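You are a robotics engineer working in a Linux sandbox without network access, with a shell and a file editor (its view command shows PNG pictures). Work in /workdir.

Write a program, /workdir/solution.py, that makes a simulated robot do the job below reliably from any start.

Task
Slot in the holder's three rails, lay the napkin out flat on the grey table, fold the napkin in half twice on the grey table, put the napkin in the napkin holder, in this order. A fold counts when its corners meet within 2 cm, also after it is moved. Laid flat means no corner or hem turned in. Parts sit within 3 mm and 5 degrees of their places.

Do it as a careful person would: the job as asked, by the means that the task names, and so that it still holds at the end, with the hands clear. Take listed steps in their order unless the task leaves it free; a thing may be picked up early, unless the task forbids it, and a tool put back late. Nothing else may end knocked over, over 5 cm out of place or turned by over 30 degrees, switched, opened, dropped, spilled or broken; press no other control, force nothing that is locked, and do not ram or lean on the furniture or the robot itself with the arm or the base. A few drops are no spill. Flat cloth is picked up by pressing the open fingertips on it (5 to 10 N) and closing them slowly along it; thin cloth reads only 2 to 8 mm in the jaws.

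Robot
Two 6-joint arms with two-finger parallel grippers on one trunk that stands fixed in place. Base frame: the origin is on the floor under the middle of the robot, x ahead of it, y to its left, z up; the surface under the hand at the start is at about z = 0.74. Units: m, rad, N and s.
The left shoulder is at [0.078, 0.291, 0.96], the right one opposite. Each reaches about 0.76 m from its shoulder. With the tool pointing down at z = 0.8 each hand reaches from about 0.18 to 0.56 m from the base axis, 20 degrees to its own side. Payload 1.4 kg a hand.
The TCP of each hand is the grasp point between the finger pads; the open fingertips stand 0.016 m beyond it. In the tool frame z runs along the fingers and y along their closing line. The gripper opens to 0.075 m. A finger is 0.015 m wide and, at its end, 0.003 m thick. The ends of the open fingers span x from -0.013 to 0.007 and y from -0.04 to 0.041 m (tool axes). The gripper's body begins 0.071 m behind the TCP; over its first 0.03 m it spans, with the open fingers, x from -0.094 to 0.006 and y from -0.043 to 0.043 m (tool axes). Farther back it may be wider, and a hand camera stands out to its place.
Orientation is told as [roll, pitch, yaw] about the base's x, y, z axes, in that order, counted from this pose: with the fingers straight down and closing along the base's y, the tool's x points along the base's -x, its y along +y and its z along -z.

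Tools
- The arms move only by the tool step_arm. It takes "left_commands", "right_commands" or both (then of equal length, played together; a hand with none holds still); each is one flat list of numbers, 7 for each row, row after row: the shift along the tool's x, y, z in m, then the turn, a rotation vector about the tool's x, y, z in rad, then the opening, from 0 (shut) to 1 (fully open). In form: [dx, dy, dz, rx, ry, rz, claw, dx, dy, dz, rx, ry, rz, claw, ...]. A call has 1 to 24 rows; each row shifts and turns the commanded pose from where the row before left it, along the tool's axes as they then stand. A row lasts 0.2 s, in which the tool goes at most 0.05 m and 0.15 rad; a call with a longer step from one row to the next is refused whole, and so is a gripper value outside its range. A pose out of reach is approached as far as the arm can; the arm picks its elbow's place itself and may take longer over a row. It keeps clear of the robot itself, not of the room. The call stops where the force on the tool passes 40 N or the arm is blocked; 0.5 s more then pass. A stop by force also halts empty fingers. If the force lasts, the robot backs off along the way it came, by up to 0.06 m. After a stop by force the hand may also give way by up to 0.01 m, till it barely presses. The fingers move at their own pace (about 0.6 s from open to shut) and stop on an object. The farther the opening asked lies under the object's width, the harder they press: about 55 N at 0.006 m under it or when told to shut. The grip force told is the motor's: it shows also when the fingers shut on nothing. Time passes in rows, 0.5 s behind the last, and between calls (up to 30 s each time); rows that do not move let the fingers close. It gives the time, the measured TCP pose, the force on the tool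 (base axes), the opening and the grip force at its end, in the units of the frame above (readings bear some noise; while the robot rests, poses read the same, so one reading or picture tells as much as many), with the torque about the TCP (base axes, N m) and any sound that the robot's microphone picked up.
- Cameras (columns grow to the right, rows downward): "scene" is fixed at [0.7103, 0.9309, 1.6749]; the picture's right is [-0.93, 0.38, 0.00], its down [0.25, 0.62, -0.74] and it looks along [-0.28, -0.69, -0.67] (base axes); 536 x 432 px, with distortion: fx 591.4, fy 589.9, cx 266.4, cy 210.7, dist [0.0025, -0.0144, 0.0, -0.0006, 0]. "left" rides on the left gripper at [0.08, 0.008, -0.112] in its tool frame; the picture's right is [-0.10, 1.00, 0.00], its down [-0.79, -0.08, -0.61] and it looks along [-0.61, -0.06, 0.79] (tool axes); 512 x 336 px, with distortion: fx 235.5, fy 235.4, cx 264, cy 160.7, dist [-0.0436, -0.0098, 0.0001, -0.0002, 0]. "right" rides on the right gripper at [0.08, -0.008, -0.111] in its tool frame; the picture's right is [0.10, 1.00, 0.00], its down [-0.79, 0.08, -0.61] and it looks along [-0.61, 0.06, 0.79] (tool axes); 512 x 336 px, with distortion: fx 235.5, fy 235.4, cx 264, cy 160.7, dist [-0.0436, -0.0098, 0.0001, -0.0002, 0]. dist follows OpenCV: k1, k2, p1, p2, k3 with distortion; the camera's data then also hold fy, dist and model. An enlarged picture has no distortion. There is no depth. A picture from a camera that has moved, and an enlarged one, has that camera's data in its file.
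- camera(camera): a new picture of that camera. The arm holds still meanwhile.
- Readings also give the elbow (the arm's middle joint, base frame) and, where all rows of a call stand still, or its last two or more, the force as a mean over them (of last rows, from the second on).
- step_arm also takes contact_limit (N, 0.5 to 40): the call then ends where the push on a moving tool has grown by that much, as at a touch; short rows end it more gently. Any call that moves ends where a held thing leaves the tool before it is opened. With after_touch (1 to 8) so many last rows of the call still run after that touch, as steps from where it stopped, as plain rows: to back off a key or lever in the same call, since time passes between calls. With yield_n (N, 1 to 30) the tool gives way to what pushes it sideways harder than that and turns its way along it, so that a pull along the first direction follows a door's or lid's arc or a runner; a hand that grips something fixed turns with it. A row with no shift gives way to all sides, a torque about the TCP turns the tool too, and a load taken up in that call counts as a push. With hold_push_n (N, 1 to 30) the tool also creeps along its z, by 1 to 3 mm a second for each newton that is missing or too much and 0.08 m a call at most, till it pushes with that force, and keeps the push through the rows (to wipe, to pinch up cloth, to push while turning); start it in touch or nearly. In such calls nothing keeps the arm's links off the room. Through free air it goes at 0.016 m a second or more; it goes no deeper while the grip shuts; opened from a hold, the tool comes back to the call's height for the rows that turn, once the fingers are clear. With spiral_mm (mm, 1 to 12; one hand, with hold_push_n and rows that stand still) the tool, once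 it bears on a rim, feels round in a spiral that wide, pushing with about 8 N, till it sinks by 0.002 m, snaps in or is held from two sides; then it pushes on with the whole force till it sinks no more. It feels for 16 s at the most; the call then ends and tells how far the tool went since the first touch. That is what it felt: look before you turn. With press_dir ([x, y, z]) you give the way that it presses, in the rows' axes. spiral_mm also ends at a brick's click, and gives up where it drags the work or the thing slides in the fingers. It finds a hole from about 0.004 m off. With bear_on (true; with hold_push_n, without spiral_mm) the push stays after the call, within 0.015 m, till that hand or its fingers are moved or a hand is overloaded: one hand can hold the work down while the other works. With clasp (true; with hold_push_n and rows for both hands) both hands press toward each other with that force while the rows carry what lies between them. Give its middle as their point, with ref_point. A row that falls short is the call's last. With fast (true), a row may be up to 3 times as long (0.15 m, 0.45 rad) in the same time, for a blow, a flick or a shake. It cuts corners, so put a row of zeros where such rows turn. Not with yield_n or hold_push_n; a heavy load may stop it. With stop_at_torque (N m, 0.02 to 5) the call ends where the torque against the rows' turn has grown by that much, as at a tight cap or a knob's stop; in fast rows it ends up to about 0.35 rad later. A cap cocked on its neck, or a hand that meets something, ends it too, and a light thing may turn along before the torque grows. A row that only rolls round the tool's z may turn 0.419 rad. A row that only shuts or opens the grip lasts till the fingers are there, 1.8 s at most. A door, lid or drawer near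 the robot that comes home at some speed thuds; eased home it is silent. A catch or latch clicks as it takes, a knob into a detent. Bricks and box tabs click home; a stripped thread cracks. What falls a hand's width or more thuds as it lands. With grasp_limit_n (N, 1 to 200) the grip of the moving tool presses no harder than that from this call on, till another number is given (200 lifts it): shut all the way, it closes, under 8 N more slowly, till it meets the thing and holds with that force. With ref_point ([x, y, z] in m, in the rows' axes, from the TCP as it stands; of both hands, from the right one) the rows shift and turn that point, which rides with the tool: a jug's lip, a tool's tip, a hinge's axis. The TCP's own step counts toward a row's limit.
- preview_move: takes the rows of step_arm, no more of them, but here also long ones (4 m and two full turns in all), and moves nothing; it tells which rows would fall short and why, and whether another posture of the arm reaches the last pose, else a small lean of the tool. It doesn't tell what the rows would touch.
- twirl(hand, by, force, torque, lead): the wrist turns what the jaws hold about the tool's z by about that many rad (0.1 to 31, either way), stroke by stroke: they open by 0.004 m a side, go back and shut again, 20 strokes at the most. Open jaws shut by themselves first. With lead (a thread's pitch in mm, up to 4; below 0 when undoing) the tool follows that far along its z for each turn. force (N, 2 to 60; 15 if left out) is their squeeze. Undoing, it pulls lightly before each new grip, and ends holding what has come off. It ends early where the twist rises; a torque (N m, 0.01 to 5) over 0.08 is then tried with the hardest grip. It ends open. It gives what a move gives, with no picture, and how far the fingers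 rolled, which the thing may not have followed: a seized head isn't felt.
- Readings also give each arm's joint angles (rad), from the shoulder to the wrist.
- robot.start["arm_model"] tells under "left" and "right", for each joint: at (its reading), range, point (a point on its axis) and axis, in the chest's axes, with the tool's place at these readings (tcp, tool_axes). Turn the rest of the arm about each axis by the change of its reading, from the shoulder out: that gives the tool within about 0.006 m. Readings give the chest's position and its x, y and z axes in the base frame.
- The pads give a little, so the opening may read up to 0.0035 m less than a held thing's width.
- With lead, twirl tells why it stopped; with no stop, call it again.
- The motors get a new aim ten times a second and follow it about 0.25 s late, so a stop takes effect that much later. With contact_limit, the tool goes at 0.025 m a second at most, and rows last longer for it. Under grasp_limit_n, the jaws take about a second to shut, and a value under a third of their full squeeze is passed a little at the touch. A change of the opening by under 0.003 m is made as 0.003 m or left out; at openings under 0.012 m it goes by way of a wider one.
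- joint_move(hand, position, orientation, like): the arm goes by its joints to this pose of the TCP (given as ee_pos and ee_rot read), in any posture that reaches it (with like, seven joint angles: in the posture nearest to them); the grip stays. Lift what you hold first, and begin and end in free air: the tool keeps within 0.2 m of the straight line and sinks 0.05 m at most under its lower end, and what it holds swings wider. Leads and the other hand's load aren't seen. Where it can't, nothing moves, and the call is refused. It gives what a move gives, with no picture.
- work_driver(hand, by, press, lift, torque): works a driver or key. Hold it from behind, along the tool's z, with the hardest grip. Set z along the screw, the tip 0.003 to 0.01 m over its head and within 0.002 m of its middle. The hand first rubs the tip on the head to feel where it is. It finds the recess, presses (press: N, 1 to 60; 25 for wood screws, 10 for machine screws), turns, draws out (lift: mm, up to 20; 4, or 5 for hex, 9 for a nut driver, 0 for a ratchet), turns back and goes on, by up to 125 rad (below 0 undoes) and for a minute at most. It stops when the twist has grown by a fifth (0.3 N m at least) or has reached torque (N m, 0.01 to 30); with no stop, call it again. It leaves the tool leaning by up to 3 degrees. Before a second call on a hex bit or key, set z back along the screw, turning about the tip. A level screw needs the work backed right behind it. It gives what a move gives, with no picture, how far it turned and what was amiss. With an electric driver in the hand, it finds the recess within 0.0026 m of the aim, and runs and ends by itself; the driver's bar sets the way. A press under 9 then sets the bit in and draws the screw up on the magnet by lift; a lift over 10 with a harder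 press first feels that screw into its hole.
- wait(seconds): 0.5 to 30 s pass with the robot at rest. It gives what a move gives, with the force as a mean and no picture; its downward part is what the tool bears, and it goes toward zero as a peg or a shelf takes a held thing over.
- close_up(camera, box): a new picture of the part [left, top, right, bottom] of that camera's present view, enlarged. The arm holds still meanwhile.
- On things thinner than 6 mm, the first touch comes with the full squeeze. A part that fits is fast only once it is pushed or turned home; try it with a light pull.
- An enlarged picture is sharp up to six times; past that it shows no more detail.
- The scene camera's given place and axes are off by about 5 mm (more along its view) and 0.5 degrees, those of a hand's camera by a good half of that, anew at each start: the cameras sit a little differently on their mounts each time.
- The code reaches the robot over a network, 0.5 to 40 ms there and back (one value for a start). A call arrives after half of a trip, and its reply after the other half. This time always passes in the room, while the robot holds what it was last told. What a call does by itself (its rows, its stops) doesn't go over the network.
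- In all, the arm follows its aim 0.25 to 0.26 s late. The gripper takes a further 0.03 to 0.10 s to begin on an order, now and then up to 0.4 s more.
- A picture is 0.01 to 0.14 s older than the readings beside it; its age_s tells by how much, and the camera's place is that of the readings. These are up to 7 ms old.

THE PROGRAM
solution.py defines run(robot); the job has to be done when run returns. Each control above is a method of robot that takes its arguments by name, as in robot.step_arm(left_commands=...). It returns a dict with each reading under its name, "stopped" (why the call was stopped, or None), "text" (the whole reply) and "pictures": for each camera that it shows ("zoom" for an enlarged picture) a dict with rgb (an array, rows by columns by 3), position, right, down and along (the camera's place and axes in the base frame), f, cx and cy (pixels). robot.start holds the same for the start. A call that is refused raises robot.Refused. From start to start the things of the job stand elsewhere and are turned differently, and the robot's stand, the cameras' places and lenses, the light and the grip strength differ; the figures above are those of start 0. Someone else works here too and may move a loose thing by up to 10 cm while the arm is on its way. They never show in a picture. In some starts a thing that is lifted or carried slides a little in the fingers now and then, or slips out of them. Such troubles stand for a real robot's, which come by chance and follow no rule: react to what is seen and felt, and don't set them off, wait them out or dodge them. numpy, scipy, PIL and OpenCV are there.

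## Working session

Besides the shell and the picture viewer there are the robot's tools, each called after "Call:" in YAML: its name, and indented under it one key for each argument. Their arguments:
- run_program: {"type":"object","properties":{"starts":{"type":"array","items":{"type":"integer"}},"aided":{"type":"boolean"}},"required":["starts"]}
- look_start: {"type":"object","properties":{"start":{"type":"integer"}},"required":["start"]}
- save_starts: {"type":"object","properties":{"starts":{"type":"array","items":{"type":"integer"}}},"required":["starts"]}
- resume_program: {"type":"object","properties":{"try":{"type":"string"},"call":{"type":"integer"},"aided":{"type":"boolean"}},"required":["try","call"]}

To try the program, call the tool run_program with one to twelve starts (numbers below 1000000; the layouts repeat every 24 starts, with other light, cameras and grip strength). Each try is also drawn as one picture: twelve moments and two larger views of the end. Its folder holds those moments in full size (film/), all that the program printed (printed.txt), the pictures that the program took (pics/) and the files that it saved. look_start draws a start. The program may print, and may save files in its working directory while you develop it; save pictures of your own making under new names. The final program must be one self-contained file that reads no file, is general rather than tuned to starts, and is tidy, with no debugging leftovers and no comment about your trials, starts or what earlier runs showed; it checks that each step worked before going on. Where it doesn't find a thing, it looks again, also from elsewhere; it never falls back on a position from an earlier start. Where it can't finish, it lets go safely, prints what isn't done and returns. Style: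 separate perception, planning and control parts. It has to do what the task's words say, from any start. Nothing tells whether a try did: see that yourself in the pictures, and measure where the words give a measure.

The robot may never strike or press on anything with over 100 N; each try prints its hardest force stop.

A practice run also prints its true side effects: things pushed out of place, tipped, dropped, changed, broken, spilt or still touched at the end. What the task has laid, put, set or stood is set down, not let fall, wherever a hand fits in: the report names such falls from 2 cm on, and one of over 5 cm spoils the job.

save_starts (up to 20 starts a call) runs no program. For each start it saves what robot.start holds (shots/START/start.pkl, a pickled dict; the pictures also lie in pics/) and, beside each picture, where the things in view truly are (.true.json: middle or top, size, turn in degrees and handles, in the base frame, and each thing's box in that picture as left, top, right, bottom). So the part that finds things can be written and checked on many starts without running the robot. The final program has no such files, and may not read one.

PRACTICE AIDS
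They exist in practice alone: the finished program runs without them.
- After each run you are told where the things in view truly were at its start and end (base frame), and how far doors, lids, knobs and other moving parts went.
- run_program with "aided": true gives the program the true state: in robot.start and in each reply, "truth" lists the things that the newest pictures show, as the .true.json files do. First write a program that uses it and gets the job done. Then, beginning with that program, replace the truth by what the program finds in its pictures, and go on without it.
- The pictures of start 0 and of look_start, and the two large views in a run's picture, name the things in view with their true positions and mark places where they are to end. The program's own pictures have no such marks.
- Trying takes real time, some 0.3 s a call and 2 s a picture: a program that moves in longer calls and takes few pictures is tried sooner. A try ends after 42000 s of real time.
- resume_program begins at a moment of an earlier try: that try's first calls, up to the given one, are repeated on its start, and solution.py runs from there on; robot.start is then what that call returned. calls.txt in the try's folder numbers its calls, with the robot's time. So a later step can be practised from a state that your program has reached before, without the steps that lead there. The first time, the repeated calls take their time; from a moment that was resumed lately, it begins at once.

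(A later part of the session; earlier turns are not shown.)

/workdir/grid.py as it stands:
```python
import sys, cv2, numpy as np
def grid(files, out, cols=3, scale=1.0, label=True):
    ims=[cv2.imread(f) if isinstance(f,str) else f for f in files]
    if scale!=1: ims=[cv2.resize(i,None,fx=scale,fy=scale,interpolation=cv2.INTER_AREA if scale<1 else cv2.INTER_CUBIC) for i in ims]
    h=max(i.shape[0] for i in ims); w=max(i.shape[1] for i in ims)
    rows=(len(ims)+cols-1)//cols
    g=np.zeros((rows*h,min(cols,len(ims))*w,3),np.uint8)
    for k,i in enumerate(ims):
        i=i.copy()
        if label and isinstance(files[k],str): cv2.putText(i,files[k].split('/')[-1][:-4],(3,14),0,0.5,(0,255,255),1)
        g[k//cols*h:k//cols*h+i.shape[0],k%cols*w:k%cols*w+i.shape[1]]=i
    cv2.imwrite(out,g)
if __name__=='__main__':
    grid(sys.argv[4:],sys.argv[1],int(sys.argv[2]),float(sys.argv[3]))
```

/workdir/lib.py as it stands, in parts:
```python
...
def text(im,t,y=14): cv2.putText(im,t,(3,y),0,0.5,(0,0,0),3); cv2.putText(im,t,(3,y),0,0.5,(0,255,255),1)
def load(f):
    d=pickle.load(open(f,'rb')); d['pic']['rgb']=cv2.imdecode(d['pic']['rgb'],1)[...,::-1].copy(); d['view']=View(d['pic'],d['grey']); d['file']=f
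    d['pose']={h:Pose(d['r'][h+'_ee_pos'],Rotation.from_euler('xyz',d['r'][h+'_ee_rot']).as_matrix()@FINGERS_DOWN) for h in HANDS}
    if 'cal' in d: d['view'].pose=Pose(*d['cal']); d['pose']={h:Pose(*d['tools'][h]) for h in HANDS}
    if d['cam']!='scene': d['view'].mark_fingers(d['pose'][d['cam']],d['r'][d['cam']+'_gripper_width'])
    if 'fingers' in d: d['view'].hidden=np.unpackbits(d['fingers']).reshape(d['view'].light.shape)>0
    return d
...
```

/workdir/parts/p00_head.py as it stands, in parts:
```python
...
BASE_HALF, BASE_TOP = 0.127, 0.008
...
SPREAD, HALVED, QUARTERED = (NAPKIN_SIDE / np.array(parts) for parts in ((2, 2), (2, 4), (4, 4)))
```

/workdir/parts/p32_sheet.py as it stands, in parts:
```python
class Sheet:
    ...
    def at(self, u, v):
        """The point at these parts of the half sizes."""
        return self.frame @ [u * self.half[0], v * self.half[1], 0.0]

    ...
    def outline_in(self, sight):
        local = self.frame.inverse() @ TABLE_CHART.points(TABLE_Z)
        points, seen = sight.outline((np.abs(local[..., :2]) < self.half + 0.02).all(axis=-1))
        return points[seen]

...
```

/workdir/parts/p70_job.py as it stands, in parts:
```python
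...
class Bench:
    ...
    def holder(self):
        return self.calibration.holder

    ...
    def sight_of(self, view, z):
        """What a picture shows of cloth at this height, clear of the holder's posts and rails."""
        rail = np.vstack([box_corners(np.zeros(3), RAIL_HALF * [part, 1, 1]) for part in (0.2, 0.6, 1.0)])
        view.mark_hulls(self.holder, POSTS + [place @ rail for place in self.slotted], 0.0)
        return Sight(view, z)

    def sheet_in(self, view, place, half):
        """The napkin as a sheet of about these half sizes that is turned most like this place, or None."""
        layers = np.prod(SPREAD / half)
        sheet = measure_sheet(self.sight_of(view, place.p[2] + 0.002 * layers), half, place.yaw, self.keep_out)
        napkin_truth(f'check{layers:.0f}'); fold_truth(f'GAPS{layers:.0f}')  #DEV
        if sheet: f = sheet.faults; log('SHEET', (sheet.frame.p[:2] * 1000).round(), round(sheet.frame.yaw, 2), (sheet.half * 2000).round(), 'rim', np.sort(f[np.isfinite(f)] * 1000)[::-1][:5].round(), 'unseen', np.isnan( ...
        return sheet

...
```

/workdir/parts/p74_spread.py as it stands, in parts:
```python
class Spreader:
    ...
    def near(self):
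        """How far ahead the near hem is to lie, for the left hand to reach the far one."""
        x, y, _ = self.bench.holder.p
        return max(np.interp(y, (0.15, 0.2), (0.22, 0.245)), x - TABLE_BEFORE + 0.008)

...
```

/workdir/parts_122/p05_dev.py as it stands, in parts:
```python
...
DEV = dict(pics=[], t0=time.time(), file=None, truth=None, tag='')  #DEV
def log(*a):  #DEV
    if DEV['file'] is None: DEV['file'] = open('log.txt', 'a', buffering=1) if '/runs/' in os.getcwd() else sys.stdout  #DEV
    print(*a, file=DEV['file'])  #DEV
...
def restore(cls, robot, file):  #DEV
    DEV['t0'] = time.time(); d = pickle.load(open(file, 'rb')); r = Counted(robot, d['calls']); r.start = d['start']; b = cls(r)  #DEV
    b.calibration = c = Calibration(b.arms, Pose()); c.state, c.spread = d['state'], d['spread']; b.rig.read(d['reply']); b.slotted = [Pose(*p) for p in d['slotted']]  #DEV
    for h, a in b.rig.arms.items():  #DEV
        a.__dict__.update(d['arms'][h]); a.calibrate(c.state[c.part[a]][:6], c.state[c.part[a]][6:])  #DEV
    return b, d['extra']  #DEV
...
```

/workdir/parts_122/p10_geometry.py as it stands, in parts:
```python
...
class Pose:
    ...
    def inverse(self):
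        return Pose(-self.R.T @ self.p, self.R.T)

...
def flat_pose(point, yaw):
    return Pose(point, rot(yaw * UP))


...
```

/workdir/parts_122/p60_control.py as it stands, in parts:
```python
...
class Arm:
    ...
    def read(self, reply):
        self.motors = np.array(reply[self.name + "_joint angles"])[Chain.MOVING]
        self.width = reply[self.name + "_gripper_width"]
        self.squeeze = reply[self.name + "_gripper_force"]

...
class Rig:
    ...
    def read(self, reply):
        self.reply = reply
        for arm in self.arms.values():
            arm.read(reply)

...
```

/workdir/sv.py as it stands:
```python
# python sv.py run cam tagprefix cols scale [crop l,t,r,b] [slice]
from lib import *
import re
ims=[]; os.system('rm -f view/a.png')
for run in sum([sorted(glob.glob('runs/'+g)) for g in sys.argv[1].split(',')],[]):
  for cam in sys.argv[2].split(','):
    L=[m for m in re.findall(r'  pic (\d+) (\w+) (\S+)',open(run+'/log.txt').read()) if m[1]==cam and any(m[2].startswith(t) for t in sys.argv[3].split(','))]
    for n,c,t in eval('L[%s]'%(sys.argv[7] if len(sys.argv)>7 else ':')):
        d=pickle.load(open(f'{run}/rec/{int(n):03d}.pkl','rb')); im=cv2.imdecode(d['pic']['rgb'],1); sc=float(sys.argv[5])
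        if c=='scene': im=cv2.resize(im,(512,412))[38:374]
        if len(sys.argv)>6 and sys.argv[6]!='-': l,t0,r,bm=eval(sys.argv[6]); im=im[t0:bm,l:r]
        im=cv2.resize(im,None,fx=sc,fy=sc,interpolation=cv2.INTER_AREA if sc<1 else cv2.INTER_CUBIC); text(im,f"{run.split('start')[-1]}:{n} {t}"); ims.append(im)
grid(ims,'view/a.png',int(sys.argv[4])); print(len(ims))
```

```bash
cd /workdir && cat > f4.py <<'EOF'
# layers at landing (x from hems to crease, y outward), relative to L1 (top); with first-fold offsets (upper-lower) near N and far F
import sys,glob,re,ast,numpy as np
def g(l): return np.array(ast.literal_eval(re.search(r'(\[\[.*\]\])',l)[1]))
f=lambda v:'(%4d,%4d)'%tuple(v[:2])
print('        N           F          L2-L1      L3-L1       L4-L1    | L3-L4 at.12 at.065 | L1 from grip; aim err; L1 land')
for run in sum([sorted(glob.glob('runs/'+x)) for x in sys.argv[1].split(',')],[]):
    for part in open(run+'/log.txt').read().split('FOLD1 True')[1:]:
        H={}
        for l in part.splitlines():
            if l.startswith('HEM '): H.setdefault(l.split()[1],g(l))
            if l.startswith('FOLD2'): break
        if 'left' not in H: continue
        b=H['before'][:4]; o=np.argsort(b[:,0]); near,far=o[:2],o[2:]
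        a=H['aside'][:4]; z=(H['aside'][near,2]+H['at'][near,2]-H['at0.065'][near,2]-H['land'][near,2]-H['left'][near,2]); L1,L2=near[np.argsort(z)]
        L3=[i for i in far if (i-L2)%2==1][0]; L4=[i for i in far if i!=L3][0]; c=H['left']
        m=re.search(r'MEND (\d+)',part)
        print(run[-3:],f(b[L2]-b[L1]),f(b[L3]-b[L4]),f(c[L2]-c[L1]),f(c[L3]-c[L1]),f(c[L4]-c[L1]),'|',f(H['at0.12'][L3]-H['at0.12'][L4]),'|',f(a[L1]-H['aside'][4]),f(H['land'][L3]),f(H['land'][L1]),'m'+(m[1] if m else '-'))
EOF
python f4.py '121_*,122_*,123_*'
```

```text
        N           F          L2-L1      L3-L1       L4-L1    | L3-L4 at.12 at.065 | L1 from grip; aim err; L1 land
199 (   1,  -1) (   6,   8) (   5,   3) ( -10,  -7) (  12,  15) | ( -23, -21) | ( -17,  43) ( -14, -10) (   0,  -1) m30
201 (   4,  -3) (   5,  -3) (  14,   1) (   3,   1) (  23,   7) | ( -19,  -6) | ( -29,  46) (  -7,   2) (  -7,   2) m24
201 (  12,   5) (   7,  -3) (  15,   1) (   3,   2) (   4,   3) | (   0,  -1) | ( -20,  40) (  -5,   4) (   3,  -5) m11
203 (  20, -11) (  13, -17) ( 157,-106) (  -4, -57) (   6,   7) | (  -6, -63) | ( -25,  47) ( -24, -59) (   3,   6) m64
203 (   2,  -2) (   7,  -1) (   1,   0) (  -2,   9) (  14,  18) | ( -16,  -7) | ( -19,  47) ( -19,   1) (   2,  -5) m24
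205 (  -6,  -5) (  -2,  -4) (  -2,   2) (   6,   1) (  10,   6) | (  -5,  -7) | ( -19,  44) (  -7,  -2) (  -1,  -1) m12
207 (   8, -13) (  10, -15) (  17,   0) ( -22, -67) (  -8, -37) | ( -10, -31) | ( -21,  40) ( -27, -58) (   9,  -3) m38
209 (  -8,  -2) (  -7,   0) (  -9,   1) (  -5,  -7) (   3,   4) | (  -8, -12) | ( -18,  48) ( -10,  -8) (  15,   5) m11
209 ( -26,  -5) ( -25,  31) ( -10,   1) ( -20, -10) ( -32, -21) | (   7,  15) | (   1,  50) (  -2,  -1) (  24,   7) m42
211 (   2,   0) (   3,  -3) (   4,   3) (   4,   2) (   3, -21) | (   1,  24) | ( -14,  52) (  -5,  10) (   5,   6) m5
221 (  -5,  -7) (  -6,  -2) (  -5,  -1) ( -10,  -5) (  -3,   5) | (  -6, -11) | ( -10,  52) (  -8,  -7) (  15,   5) m12
217 (  21, -15) (  14,  -2) (  11,   2) (  -8,  -1) (  12,  12) | ( -20, -14) | ( -19,  40) ( -12,  -6) (   9,   1) m24
220 (   0,   0) (   1,   5) (  -1,   0) (   6,   0) (  -3,  -7) | (   9,   8) | (  -7,  47) (  12,  10) (  11,   4) m5
222 (  -2,  15) (  -3,   5) (  -4,   4) (   6,   7) (  -6,   0) | (  13,   8) | ( -21,  32) (   3,  12) (   5,  -4) m14
222 (  -3,   8) ( -11,  -8) ( -12,  -1) (  30,  -6) (  -3,   5) | (  33,  -7) | ( -18,  38) (  24,   1) (   4,  -3) m45
224 (  -3,  -3) (   1,  -4) (  -2,   2) (  -4,  -6) (   4,   2) | (  -8,  -6) | ( -19,  43) ( -17,   1) (   0,   1) m6
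228 (  22, -21) (   8,  -9) (  10,  -7) (   2,  -1) (  10,   6) | (  -8,  -7) | ( -28,  52) ( -21,   4) (  -4,  11) m11
230 (   6,   6) (   2,  -3) (   7,   3) (   8,   2) (   0,   2) | (   8,   1) | ( -10,  42) (  13,   0) (  15,  -6) m5
232 (   0,   0) (   2,  -3) (  -2,  -1) (  -6,  -7) (   8,   3) | ( -17,  -9) | ( -16,  47) ( -12,  -1) (   4,   3) m9
232 (  22,   1) (   1,  -3) (  23,   3) ( -25, -58) ( -37, -79) | (  11,  25) | ( -15,  54) ( -39, -49) (  -3,   9) m26
234 (   1,   0) (   5,  -3) (   1,   1) (  -2,  -2) (   7,   1) | ( -10,  -4) | ( -12,  49) (  -5,  -1) (   6,   3) m5
236 (  -4,  -2) (   1,   5) (   0,   2) (   4,   9) (  12,  12) | (  -8,  -3) | (  -8,  54) (  -6,  12) (   9,   6) m10
236 (  -9,  -5) (  -5,   5) (  -8,  -1) ( -11,   0) (  -3,   4) | (  -8,  -8) | ( -12,  51) (  -6,  11) (  11,   8) m17
238 (  -4, -36) (  -8,  -8) (  45,-101) ( -39,-109) ( -10,   0) | ( -24, -98) | ( -25,  51) ( -58,-104) ( -20,   2) m9
238 (  -8, -31) (  -2,  -9) (  -8, -37) ( -18, -15) ( -14,  -3) | (  -5, -13) | ( -30,  43) ( -36,  -7) ( -16,   5) m11
241 (   3,  -5) (   8,   5) (   7,  -2) ( -12, -11) (  11,   6) | ( -24, -16) | ( -20,  41) (  -8,  -7) (   6,  -4) m28
241 (  -1,   1) (  -2,   1) (  -5,   0) (  10,   9) (   1,   6) | (  10,   1) | ( -16,  41) (  13,   3) (   8,  -7) m11
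243 (   9,  -3) (   6,   1) (   5,  -2) (   1, -10) (  21,  -3) | ( -20,  -6) | ( -11,  57) (  -1,   2) (  -6,   1) m5
245 (   5,   7) (   4,   2) (  13,   4) (  -4,   3) (  -1, -28) | (  -4,  28) | ( -17,  42) ( -13,   0) (  -4,  -8) m16
247 (  -6, -13) ( -10,  34) (  71, -83) ( -12, -93) (  13, -79) | ( -25, -12) | (  -6,  54) ( -15, -87) (   2,   4) m5
247 (  14,  -3) (  12,  -9) (  19,   3) (   3,   0) (  33,  13) | ( -29, -10) | ( -20,  46) ( -11,  -5) (  -3,   0) m35
249 (   7,   2) (   2,  -2) (   4,  -1) (   3,  11) (  -2,   6) | (   4,   8) | ( -22,  44) (  -5,  15) (   1,   3) m13
251 (   1,  -2) (   3,  -4) (  -4,  -2) (  -2,  -4) (  16,   3) | ( -17,  -7) | ( -28,  46) ( -19,   5) (  -8,   5) m5
251 (   6,  -2) (  18,   4) (  -1,  -4) (   3,   3) (  29,  -9) | ( -26,  12) | ( -24,  58) ( -10,   3) (  -4,  10) m5
253 (  -8,   2) (  -3,  -4) ( -13,  -1) (  19, -92) (  25, -79) | (  -8, -14) | ( -10,  50) (  15, -89) (   7,   4) m15
255 (   4,  -1) (   2,   1) (   6,   2) (  10,   6) (   4,   4) | (   5,   5) | ( -14,  44) (   8,   9) (   3,  -2) m5
257 (  16,  -2) (  15, -28) (  25,   2) ( -10, -13) (  27,  12) | ( -32, -20) | ( -22,  46) ( -18, -15) (   2,   1) m45
257 (   4,  -4) (   7,   0) (   6,   0) (   6,   2) (  18,   5) | ( -13,  -3) | ( -28,  50) (  -8,   1) ( -12,   8) m9
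259 (   6,  -4) (   5,  -2) (   2,  -4) (   1,  -7) (   8,  -7) | (  -8,  -1) | ( -13,  58) (  -4,   4) (  -1,  10) m5
263 (  -4,  -5) (   0,  -3) (  -2,  -6) (   0,  -1) (   9,   2) | (  -9,  -3) | (  -8,  50) (   2,  -1) (  17,   4) m5
263 (   2,  -4) (   5,  -5) (  -1,  -4) (  11,  -2) (  20,  -1) | (  -9,   1) | (  -9,  52) (   6,   2) (   6,   3) m5
```

```bash
cd /workdir && grep "^NAPKIN z-under\|^NAPKIN z-tow\|NAPKIN z-inside\|scooped\|HEM under" runs/123_start263/log.txt runs/123_start251/log.txt -h| cut -c1-140; python - <<'EOF'
from lib import *
import re
ims=[]
for run in ['123_start263','123_start251']:
    T=open(f'runs/{run}/log.txt').read()
    for part in T.split('FOLD2 True')[1:]:
        for tag in ('left under','scene z-tow','left w-holder-top','left s-holder-low'):
            m=re.search(r'pic (\d+) '+tag,part)
            if m:
                im=cv2.imdecode(pickle.load(open(f'runs/{run}/rec/{int(m[1]):03d}.pkl','rb'))['pic']['rgb'],1)
                if 'w-' in tag or 'under' in tag: im=im[:250,90:430]
                im=cv2.resize(im,(330,240),interpolation=cv2.INTER_AREA); text(im,run[-3:]+':'+m[1]+tag); ims.append(im)
grid(ims,'view/a.png',4)
EOF
```

```text
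NAPKIN z-under open 0.25 top 0.773 [[420, -248, 743], [421, -250, 741], [417, -248, 741], [414, -239, 741]] sides [11.  3.  4.  9.]
HEM under 0.039 0.0605 [[119, -79, 3], [121, -78, 1], [119, -82, 1], [109, -83, 1], [-1, -28, 22], [45, 23, 2]]
  scooped 0.0029
NAPKIN z-tow open 0.19 top 0.833 [[399, -144, 742], [399, -144, 741], [393, -137, 741], [392, -128, 741]] sides [17.  1.  9.  9.]
NAPKIN z-inside open 0.26 top 0.775 [[401, 70, 749], [400, 72, 749], [387, 92, 750], [386, 98, 749]] sides [32.  2. 24.  6.]
NAPKIN z-under open 0.25 top 0.773 [[415, -245, 741], [413, -235, 741], [415, -255, 741], [418, -256, 741]] sides [11. 10. 20.  3.]
HEM under 0.0406 0.0582 [[121, -77, 1], [111, -78, 1], [131, -78, 1], [132, -75, 1], [-2, -29, 23], [40, 25, 3]]
  scooped 0.0032
NAPKIN z-tow open 0.21 top 0.824 [[398, -147, 741], [398, -137, 741], [399, -164, 741], [402, -165, 741]] sides [18. 10. 27.  3.]
NAPKIN z-inside open 0.27 top 0.772 [[393, 76, 750], [393, 83, 749], [397, 52, 749], [399, 50, 749]] sides [27.  7. 31.  3.]
NAPKIN z-under open 0.25 top 0.769 [[452, -167, 745], [462, -138, 740], [450, -164, 741], [456, -168, 744]] sides [ 4. 31. 29.  8.]
HEM under 0.0407 0.0596 [[116, -88, 5], [89, -74, 0], [113, -90, 1], [118, -84, 4], [-1, -28, 25], [47, 18, 4]]
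  scooped 0.0026
NAPKIN z-tow open 0.2 top 0.836 [[448, -46, 743], [464, -22, 741], [447, -45, 741], [452, -50, 742]] sides [ 6. 29. 29.  7.]
NAPKIN z-inside open 0.25 top 0.775 [[446, 172, 754], [447, 179, 749], [447, 174, 749], [450, 169, 754]] sides [5. 9. 5. 8.]
```

View /workdir/view/a.png

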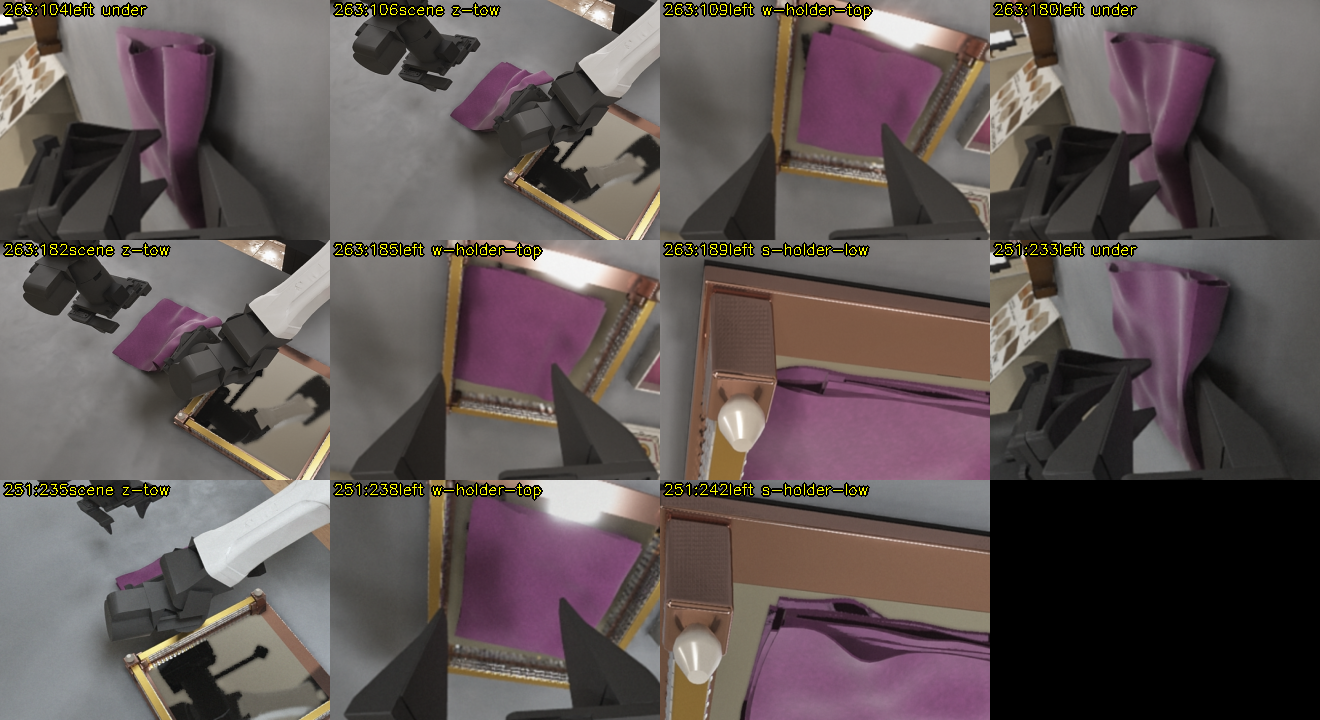

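```bash
cd /workdir && cat > f5.py <<'EOF'
# offsets of L2,L3,L4 from L1 toward the crease at land / under / inside; lengths of the outline in the holder
from lib import *
import re,ast,io,contextlib
class R: start=None; Refused=Exception
def g(l): return np.array(ast.literal_eval(re.search(r'(\[\[.*\]\])',l)[1]))
f=lambda v:'%4d%4d%4d'%tuple(v)
print('     land x      | under x    | tow        | inside x   | inside y   | w   crease,hem from centre; L(side), L(mid), L(ends)')
for run in sum([sorted(glob.glob('runs/'+x)) for x in sys.argv[1].split(',')],[]):
    for part in open(run+'/log.txt').read().split('FOLD1 True')[1:]:
        H={};N={}
        for l in part.splitlines():
            if l.startswith('HEM '): H.setdefault(l.split()[1],g(l)); H['last'+l.split()[1]]=g(l)
            if l.startswith('NAPKIN '): N[l.split()[1]]=g(l)
            if l.startswith(('PUT','DONE')): break
        if 'z-inside' not in N or 'at0.065' not in H: continue
        b=H['before'][:4]; o=np.argsort(b[:,0]); near,far=o[:2],o[2:]
        z=(H['aside'][near,2]+H['at'][near,2]-H['at0.065'][near,2]-H['land'][near,2]-H['left'][near,2]); L1,L2=near[np.argsort(z)]
        L3=[i for i in far if (i-L2)%2==1][0]; L4=[i for i in far if i!=L3][0]; I=[L2,L3,L4]
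        r=lambda c,k,s=1:s*(c[I,k]-c[L1,k])
        i=re.search(r'pic (\d+) left w-holder-top',part); ex=''
        if i:
          with contextlib.redirect_stdout(io.StringIO()):
            DEV['file']=io.StringIO()
            bb,_=restore(Bench,R,sorted(glob.glob(run+'/ck_quarter*'))[0]); d=load(f'{run}/rec/{int(i[1]):03d}.pkl')
            inside=bb.holder@flat_pose([0,0,BASE_TOP],-np.pi/2); s=bb.sheet_in(d['view'],inside,QUARTERED)
          if s:
            P=s.frame.inverse()@s.outline_in(bb.sight_of(d['view'],inside.p[2]+.008))
            for lo,hi in((-.07,-.04),(-.02,.02),(.04,.07)):
                Q=P[(P[:,1]>lo)&(P[:,1]<hi),0]; ex+=' %4.0f'%((np.median(Q[Q>0])-np.median(Q[Q<0]))*1000 if (Q>0).any() and (Q<0).any() else np.nan)
        print(run[-3:],f(r(H['lastleft'],0)),'|',f(r(H['lastunder'],0,-1)),'|',f(r(N['z-tow'],1)),'|',f(r(N['z-inside'],1)),'|',f(r(N['z-inside'],0,-1)),'|',re.findall(r'scooped (\S+)',part)[-1][4:],ex)
EOF
python f5.py '11[1-9]_*,122_*,123_*'
```

```text
     land x      | under x    | tow        | inside x   | inside y   | w   crease,hem from centre; L(side), L(mid), L(ends)
146    4  -3   5 |    4  -4   6 |    3  -3   6 |   -2  -4   0 |   -1  -6  -3 | 28   172  171  nan
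148    3  -6  11 |    4  -6  10 |    0 -10   7 |   -1 -10   0 |    0  -6  -4 | 3   173  172  nan
153   -6  -9  -5 |   -6  -9  -5 |   -5  -7  -3 |   -4  -4  -3 |    2   2   2 | 29   167  170  nan
155   -2  -9  11 |   -3  -8  14 |   -4  -8  17 |   -7  -8   7 |   -4 -11   1 | 27   178  171  nan
154   -1  11   2 |   -9  15   4 |   -9  18   6 |   -5   8   4 |  -15  10   6 | 28   170  170  167
156   15  -7 -10 |   15  -2  -7 |   20   3  -5 |   20   6  -1 |   -6   3   1 | 27   166  163  nan
160    0   0 -24 |   -2  -1 -27 |   -1  -2 -31 |    0  -5 -31 |   -1  -6 -35 | 26   176  177  nan
161    7 -15  -9 |    5 -11  -3 |    6  -4   4 |   -7  -7  -2 |    0   1   3 | 29   122  170  nan
162  -14   2 -21 |  -14   6 -18 |   -9  14 -12 |   -1  10  -6 |    2  12   1 | 29   171  168  nan
162    7   6  -1 |    6   5  -1 |    7   6  -1 |    6   3   1 |    1   1  -1 | 29   167  166  nan
164   -4 -17  -1 |   -5 -15   2 |   -5  -9   8 |  -15 -16  -4 |   -3  -4   5 | 25   173  168  nan
165   -1  11   0 |   -1  13   3 |   -1  17   6 |   -1  23  17 |    0   7   7 | 27   168  167  nan
170   -4  -5 -14 |   -4  -1 -10 |   -5   1  -9 |   -1  -3  -5 |    0   1  -1 | 28   169  168  nan
172    0   9  -4 |    0   9  -4 |    2   9  -4 |    4   5  -2 |    2  -2  -5 | 29   172  171  nan
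173    1 -15  -8 |   -1 -10  -2 |    2  -1   7 |   -2  -2   3 |   -2  -1   4 | 26   168  166  nan
174   11 -20  -2 |   14 -15   4 |   15 -18   6 |   15 -13   3 |   -4 -46   1 | 28   168  172  nan
175    3   7   0 |   -4   8  -1 |    1   9   0 |    3   4   2 |   -3   1  -5 | 28   172  169  nan
177    2 -12  -6 |    3 -10  -3 |    4  -6   1 |    0  -6  -4 |    0  -9  -4 | 26   166  166  nan
224   -2  -4   4 |   -1  -2   7 |   -3  -5   5 |   -5  -6  -2 |    2  -4   0 | 31   172  170  nan
230    7   8   0 |    8  10   2 |    7  10   3 |    5   6   1 |    1   1   2 | 3   170  167  nan
232   -2  -6   8 |   -3 -10  -3 |    1   0   5 |   -3 -12-193 |    9  13 -63 | 25   178  175   95
234    1  -2   7 |    4  -2   7 |   -3  -8   3 |   -5  -8   0 |    0  -1  -1 | 23   168  170  nan
236   -8 -11  -3 |   -8  -9   0 |  -10  -9   0 |   -8  -7  -2 |   -2  -1   0 | 28   168  169  nan
238   45 -39 -10 |   64 -20  20 |   46 -36  29 |   46 -29  17 |  -96 -90   9 | 31   169  175  nan
241   -5  10   1 |   -8  11   1 |   -5  13   3 |   -2   1   1 |    3   5   4 | 22   172  164  nan
243    5   1  21 |    4  -1  20 |   -6 -11  11 |   -8 -13  -5 |   -7 -12 -10 | 25   170  169  nan
245   13  -4  -1 |   15   2   0 |   14   9   2 |   12   5 -10 |   -3   3 -13 | 25   174  173  nan
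249    4   3  -2 |    4   5   0 |    2  11   5 |    3   7   5 |   -2  10   8 | 27   166  166  nan
251   -1   3  29 |   -2   3  27 |   -4   1  24 |   -3   2   7 |   -4  -1  -1 | 26   172  169  nan
257    6   6  18 |    4   5  17 |    8   9  21 |   -2  -3   5 |   -3  -1   0 | 25   163  168  nan
263   -2   0   9 |   -2   0  10 |    0   7  16 |    2  22  28 |    1  14  15 | 29   169  166  nan
263   -1  11  20 |   -1  10  20 |   -1  17  27 |   -2  24  31 |   -2   4   4 | 32   nan  171  nan
```

```bash
cd /workdir; cat expc.py | cut -c1-220; cat exp.py | cut -c1-200; grep -v "^    t=\|cal chi\|RESYNC" runs/123_start250/log.txt | tail -5 | cut -c1-200
```

```text
def scoop_axes(psi,th,side): return tool_axes(psi+side*np.pi/2,th*direction(psi))
def low_pose(low,axes,opening):
    up=axes[:,1]*np.sign(axes[2,1]); return tip_pose(low+(opening/2+0.003)*up,axes)
def guarded(f):
    def run(robot):
        try: f(robot)
        except KeyboardInterrupt: log('watchdog')
        except Exception:
            import traceback; log('ERROR',traceback.format_exc())
    return run
import glob
def from_half(robot,run='104',which=0):
    f=sorted(glob.glob(f'/workdir/runs/{run}_start{start_number()}/ck_half_*.pkl'),key=lambda s:int(s.split('_')[-1][:-4]))[which]
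    b,extra=restore(Bench,robot,f); DEV['limit']=700; DEV['judge']=lambda *a:True
    F=Folder(b); place=half_place(b.holder); c=F.crease=object.__new__(CreasePoses); left=b.rig.left
    c.end=place@flat_pose([0.0,-HALF_SIDE/2,0.0],np.pi/2)
    hs=[(c.end@Pose([c.BITE-.003,0,.012],rot([0,-t,0]))).inverse()@left.goal for t in np.arange(-4,12)*.1]
    c.holds={left:min(hs,key=lambda h:abs(h.R[2,1]))}
    return b,F,Sheet(place,HALVED)
def from_quarter(robot,f):
    b,extra=restore(Bench,robot,'/workdir/runs/'+f); DEV['limit']=700; DEV['judge']=lambda *a:True
    return b,Folder(b),Sheet(Pose(*extra['frame']),QUARTERED)
def crease_shot(rig,crease,tag):
    DEV['tag']='w-'+tag; v=rig.look('left'); DEV['tag']='c-'+tag; rig.zoom(rig.left.tip*[1,1,0]+[0,0,TABLE_Z+.01],.05,'left',v); zoom(rig,'z-'+tag,crease@[.03,-.02,.01],.09)
    log('HEM',tag,rig.left.width,(crease.inverse() @ np.array([*corners_true(), rig.left.tip, rig.right.tip]) * 1000).round().astype(int).tolist())
@guarded
def run(robot):
    robot=Counted(robot); DEV['limit']=2000; DEV['truth']=robot.start.get('truth'); DEV['noput']=1
    b=Bench(robot); b.find_holder(); S=Spreader(b); F=Folder(b); misses=0
    for attempt in range(6):
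        sheet=F.halve(S.lay_flat(F.open_corners or ([np.zeros(3)] if start_number()%2 else []),anew=misses==2))
        misses = 0 if sheet else misses % 2 + 1
        log('FOLD1', bool(sheet)); sheet and checkpoint(b, f'half_{DEV["calls"]}')
        sheet = sheet and F.quarter(sheet)
        if not misses: log('FOLD2', bool(sheet)); checkpoint(b, f'quarter_{DEV["calls"]}', frame=sheet and (sheet.frame.p, sheet.frame.R), corners=F.open_corners)
        if sheet: log('PUT', bool(F.put_in_holder(sheet)))
        F.hands.put_down()
  pic 175 scene z-at0.32
NAPKIN z-at0.32 open 0.13 top 1.115 [[288, -153, 743], [287, -51, 787], [298, -11, 1114], [216, -177, 909]] sides [183. 111. 330. 276.]
HEM at0.32 0.0016 0.0019 [[-76, -142, -1], [-108, -44, 43], [-109, -3, 370], [-138, -186, 165], [-110, -44, 335], [-110, -144, 303]]
  pic 176 right at0.32
  hang [nan nan  0.] 0.015
```

```bash
cd /workdir && python sv.py '113_*,114_*,122_*,123_*' left under 8 0.62 150,0,410,260
```

```text
24
```

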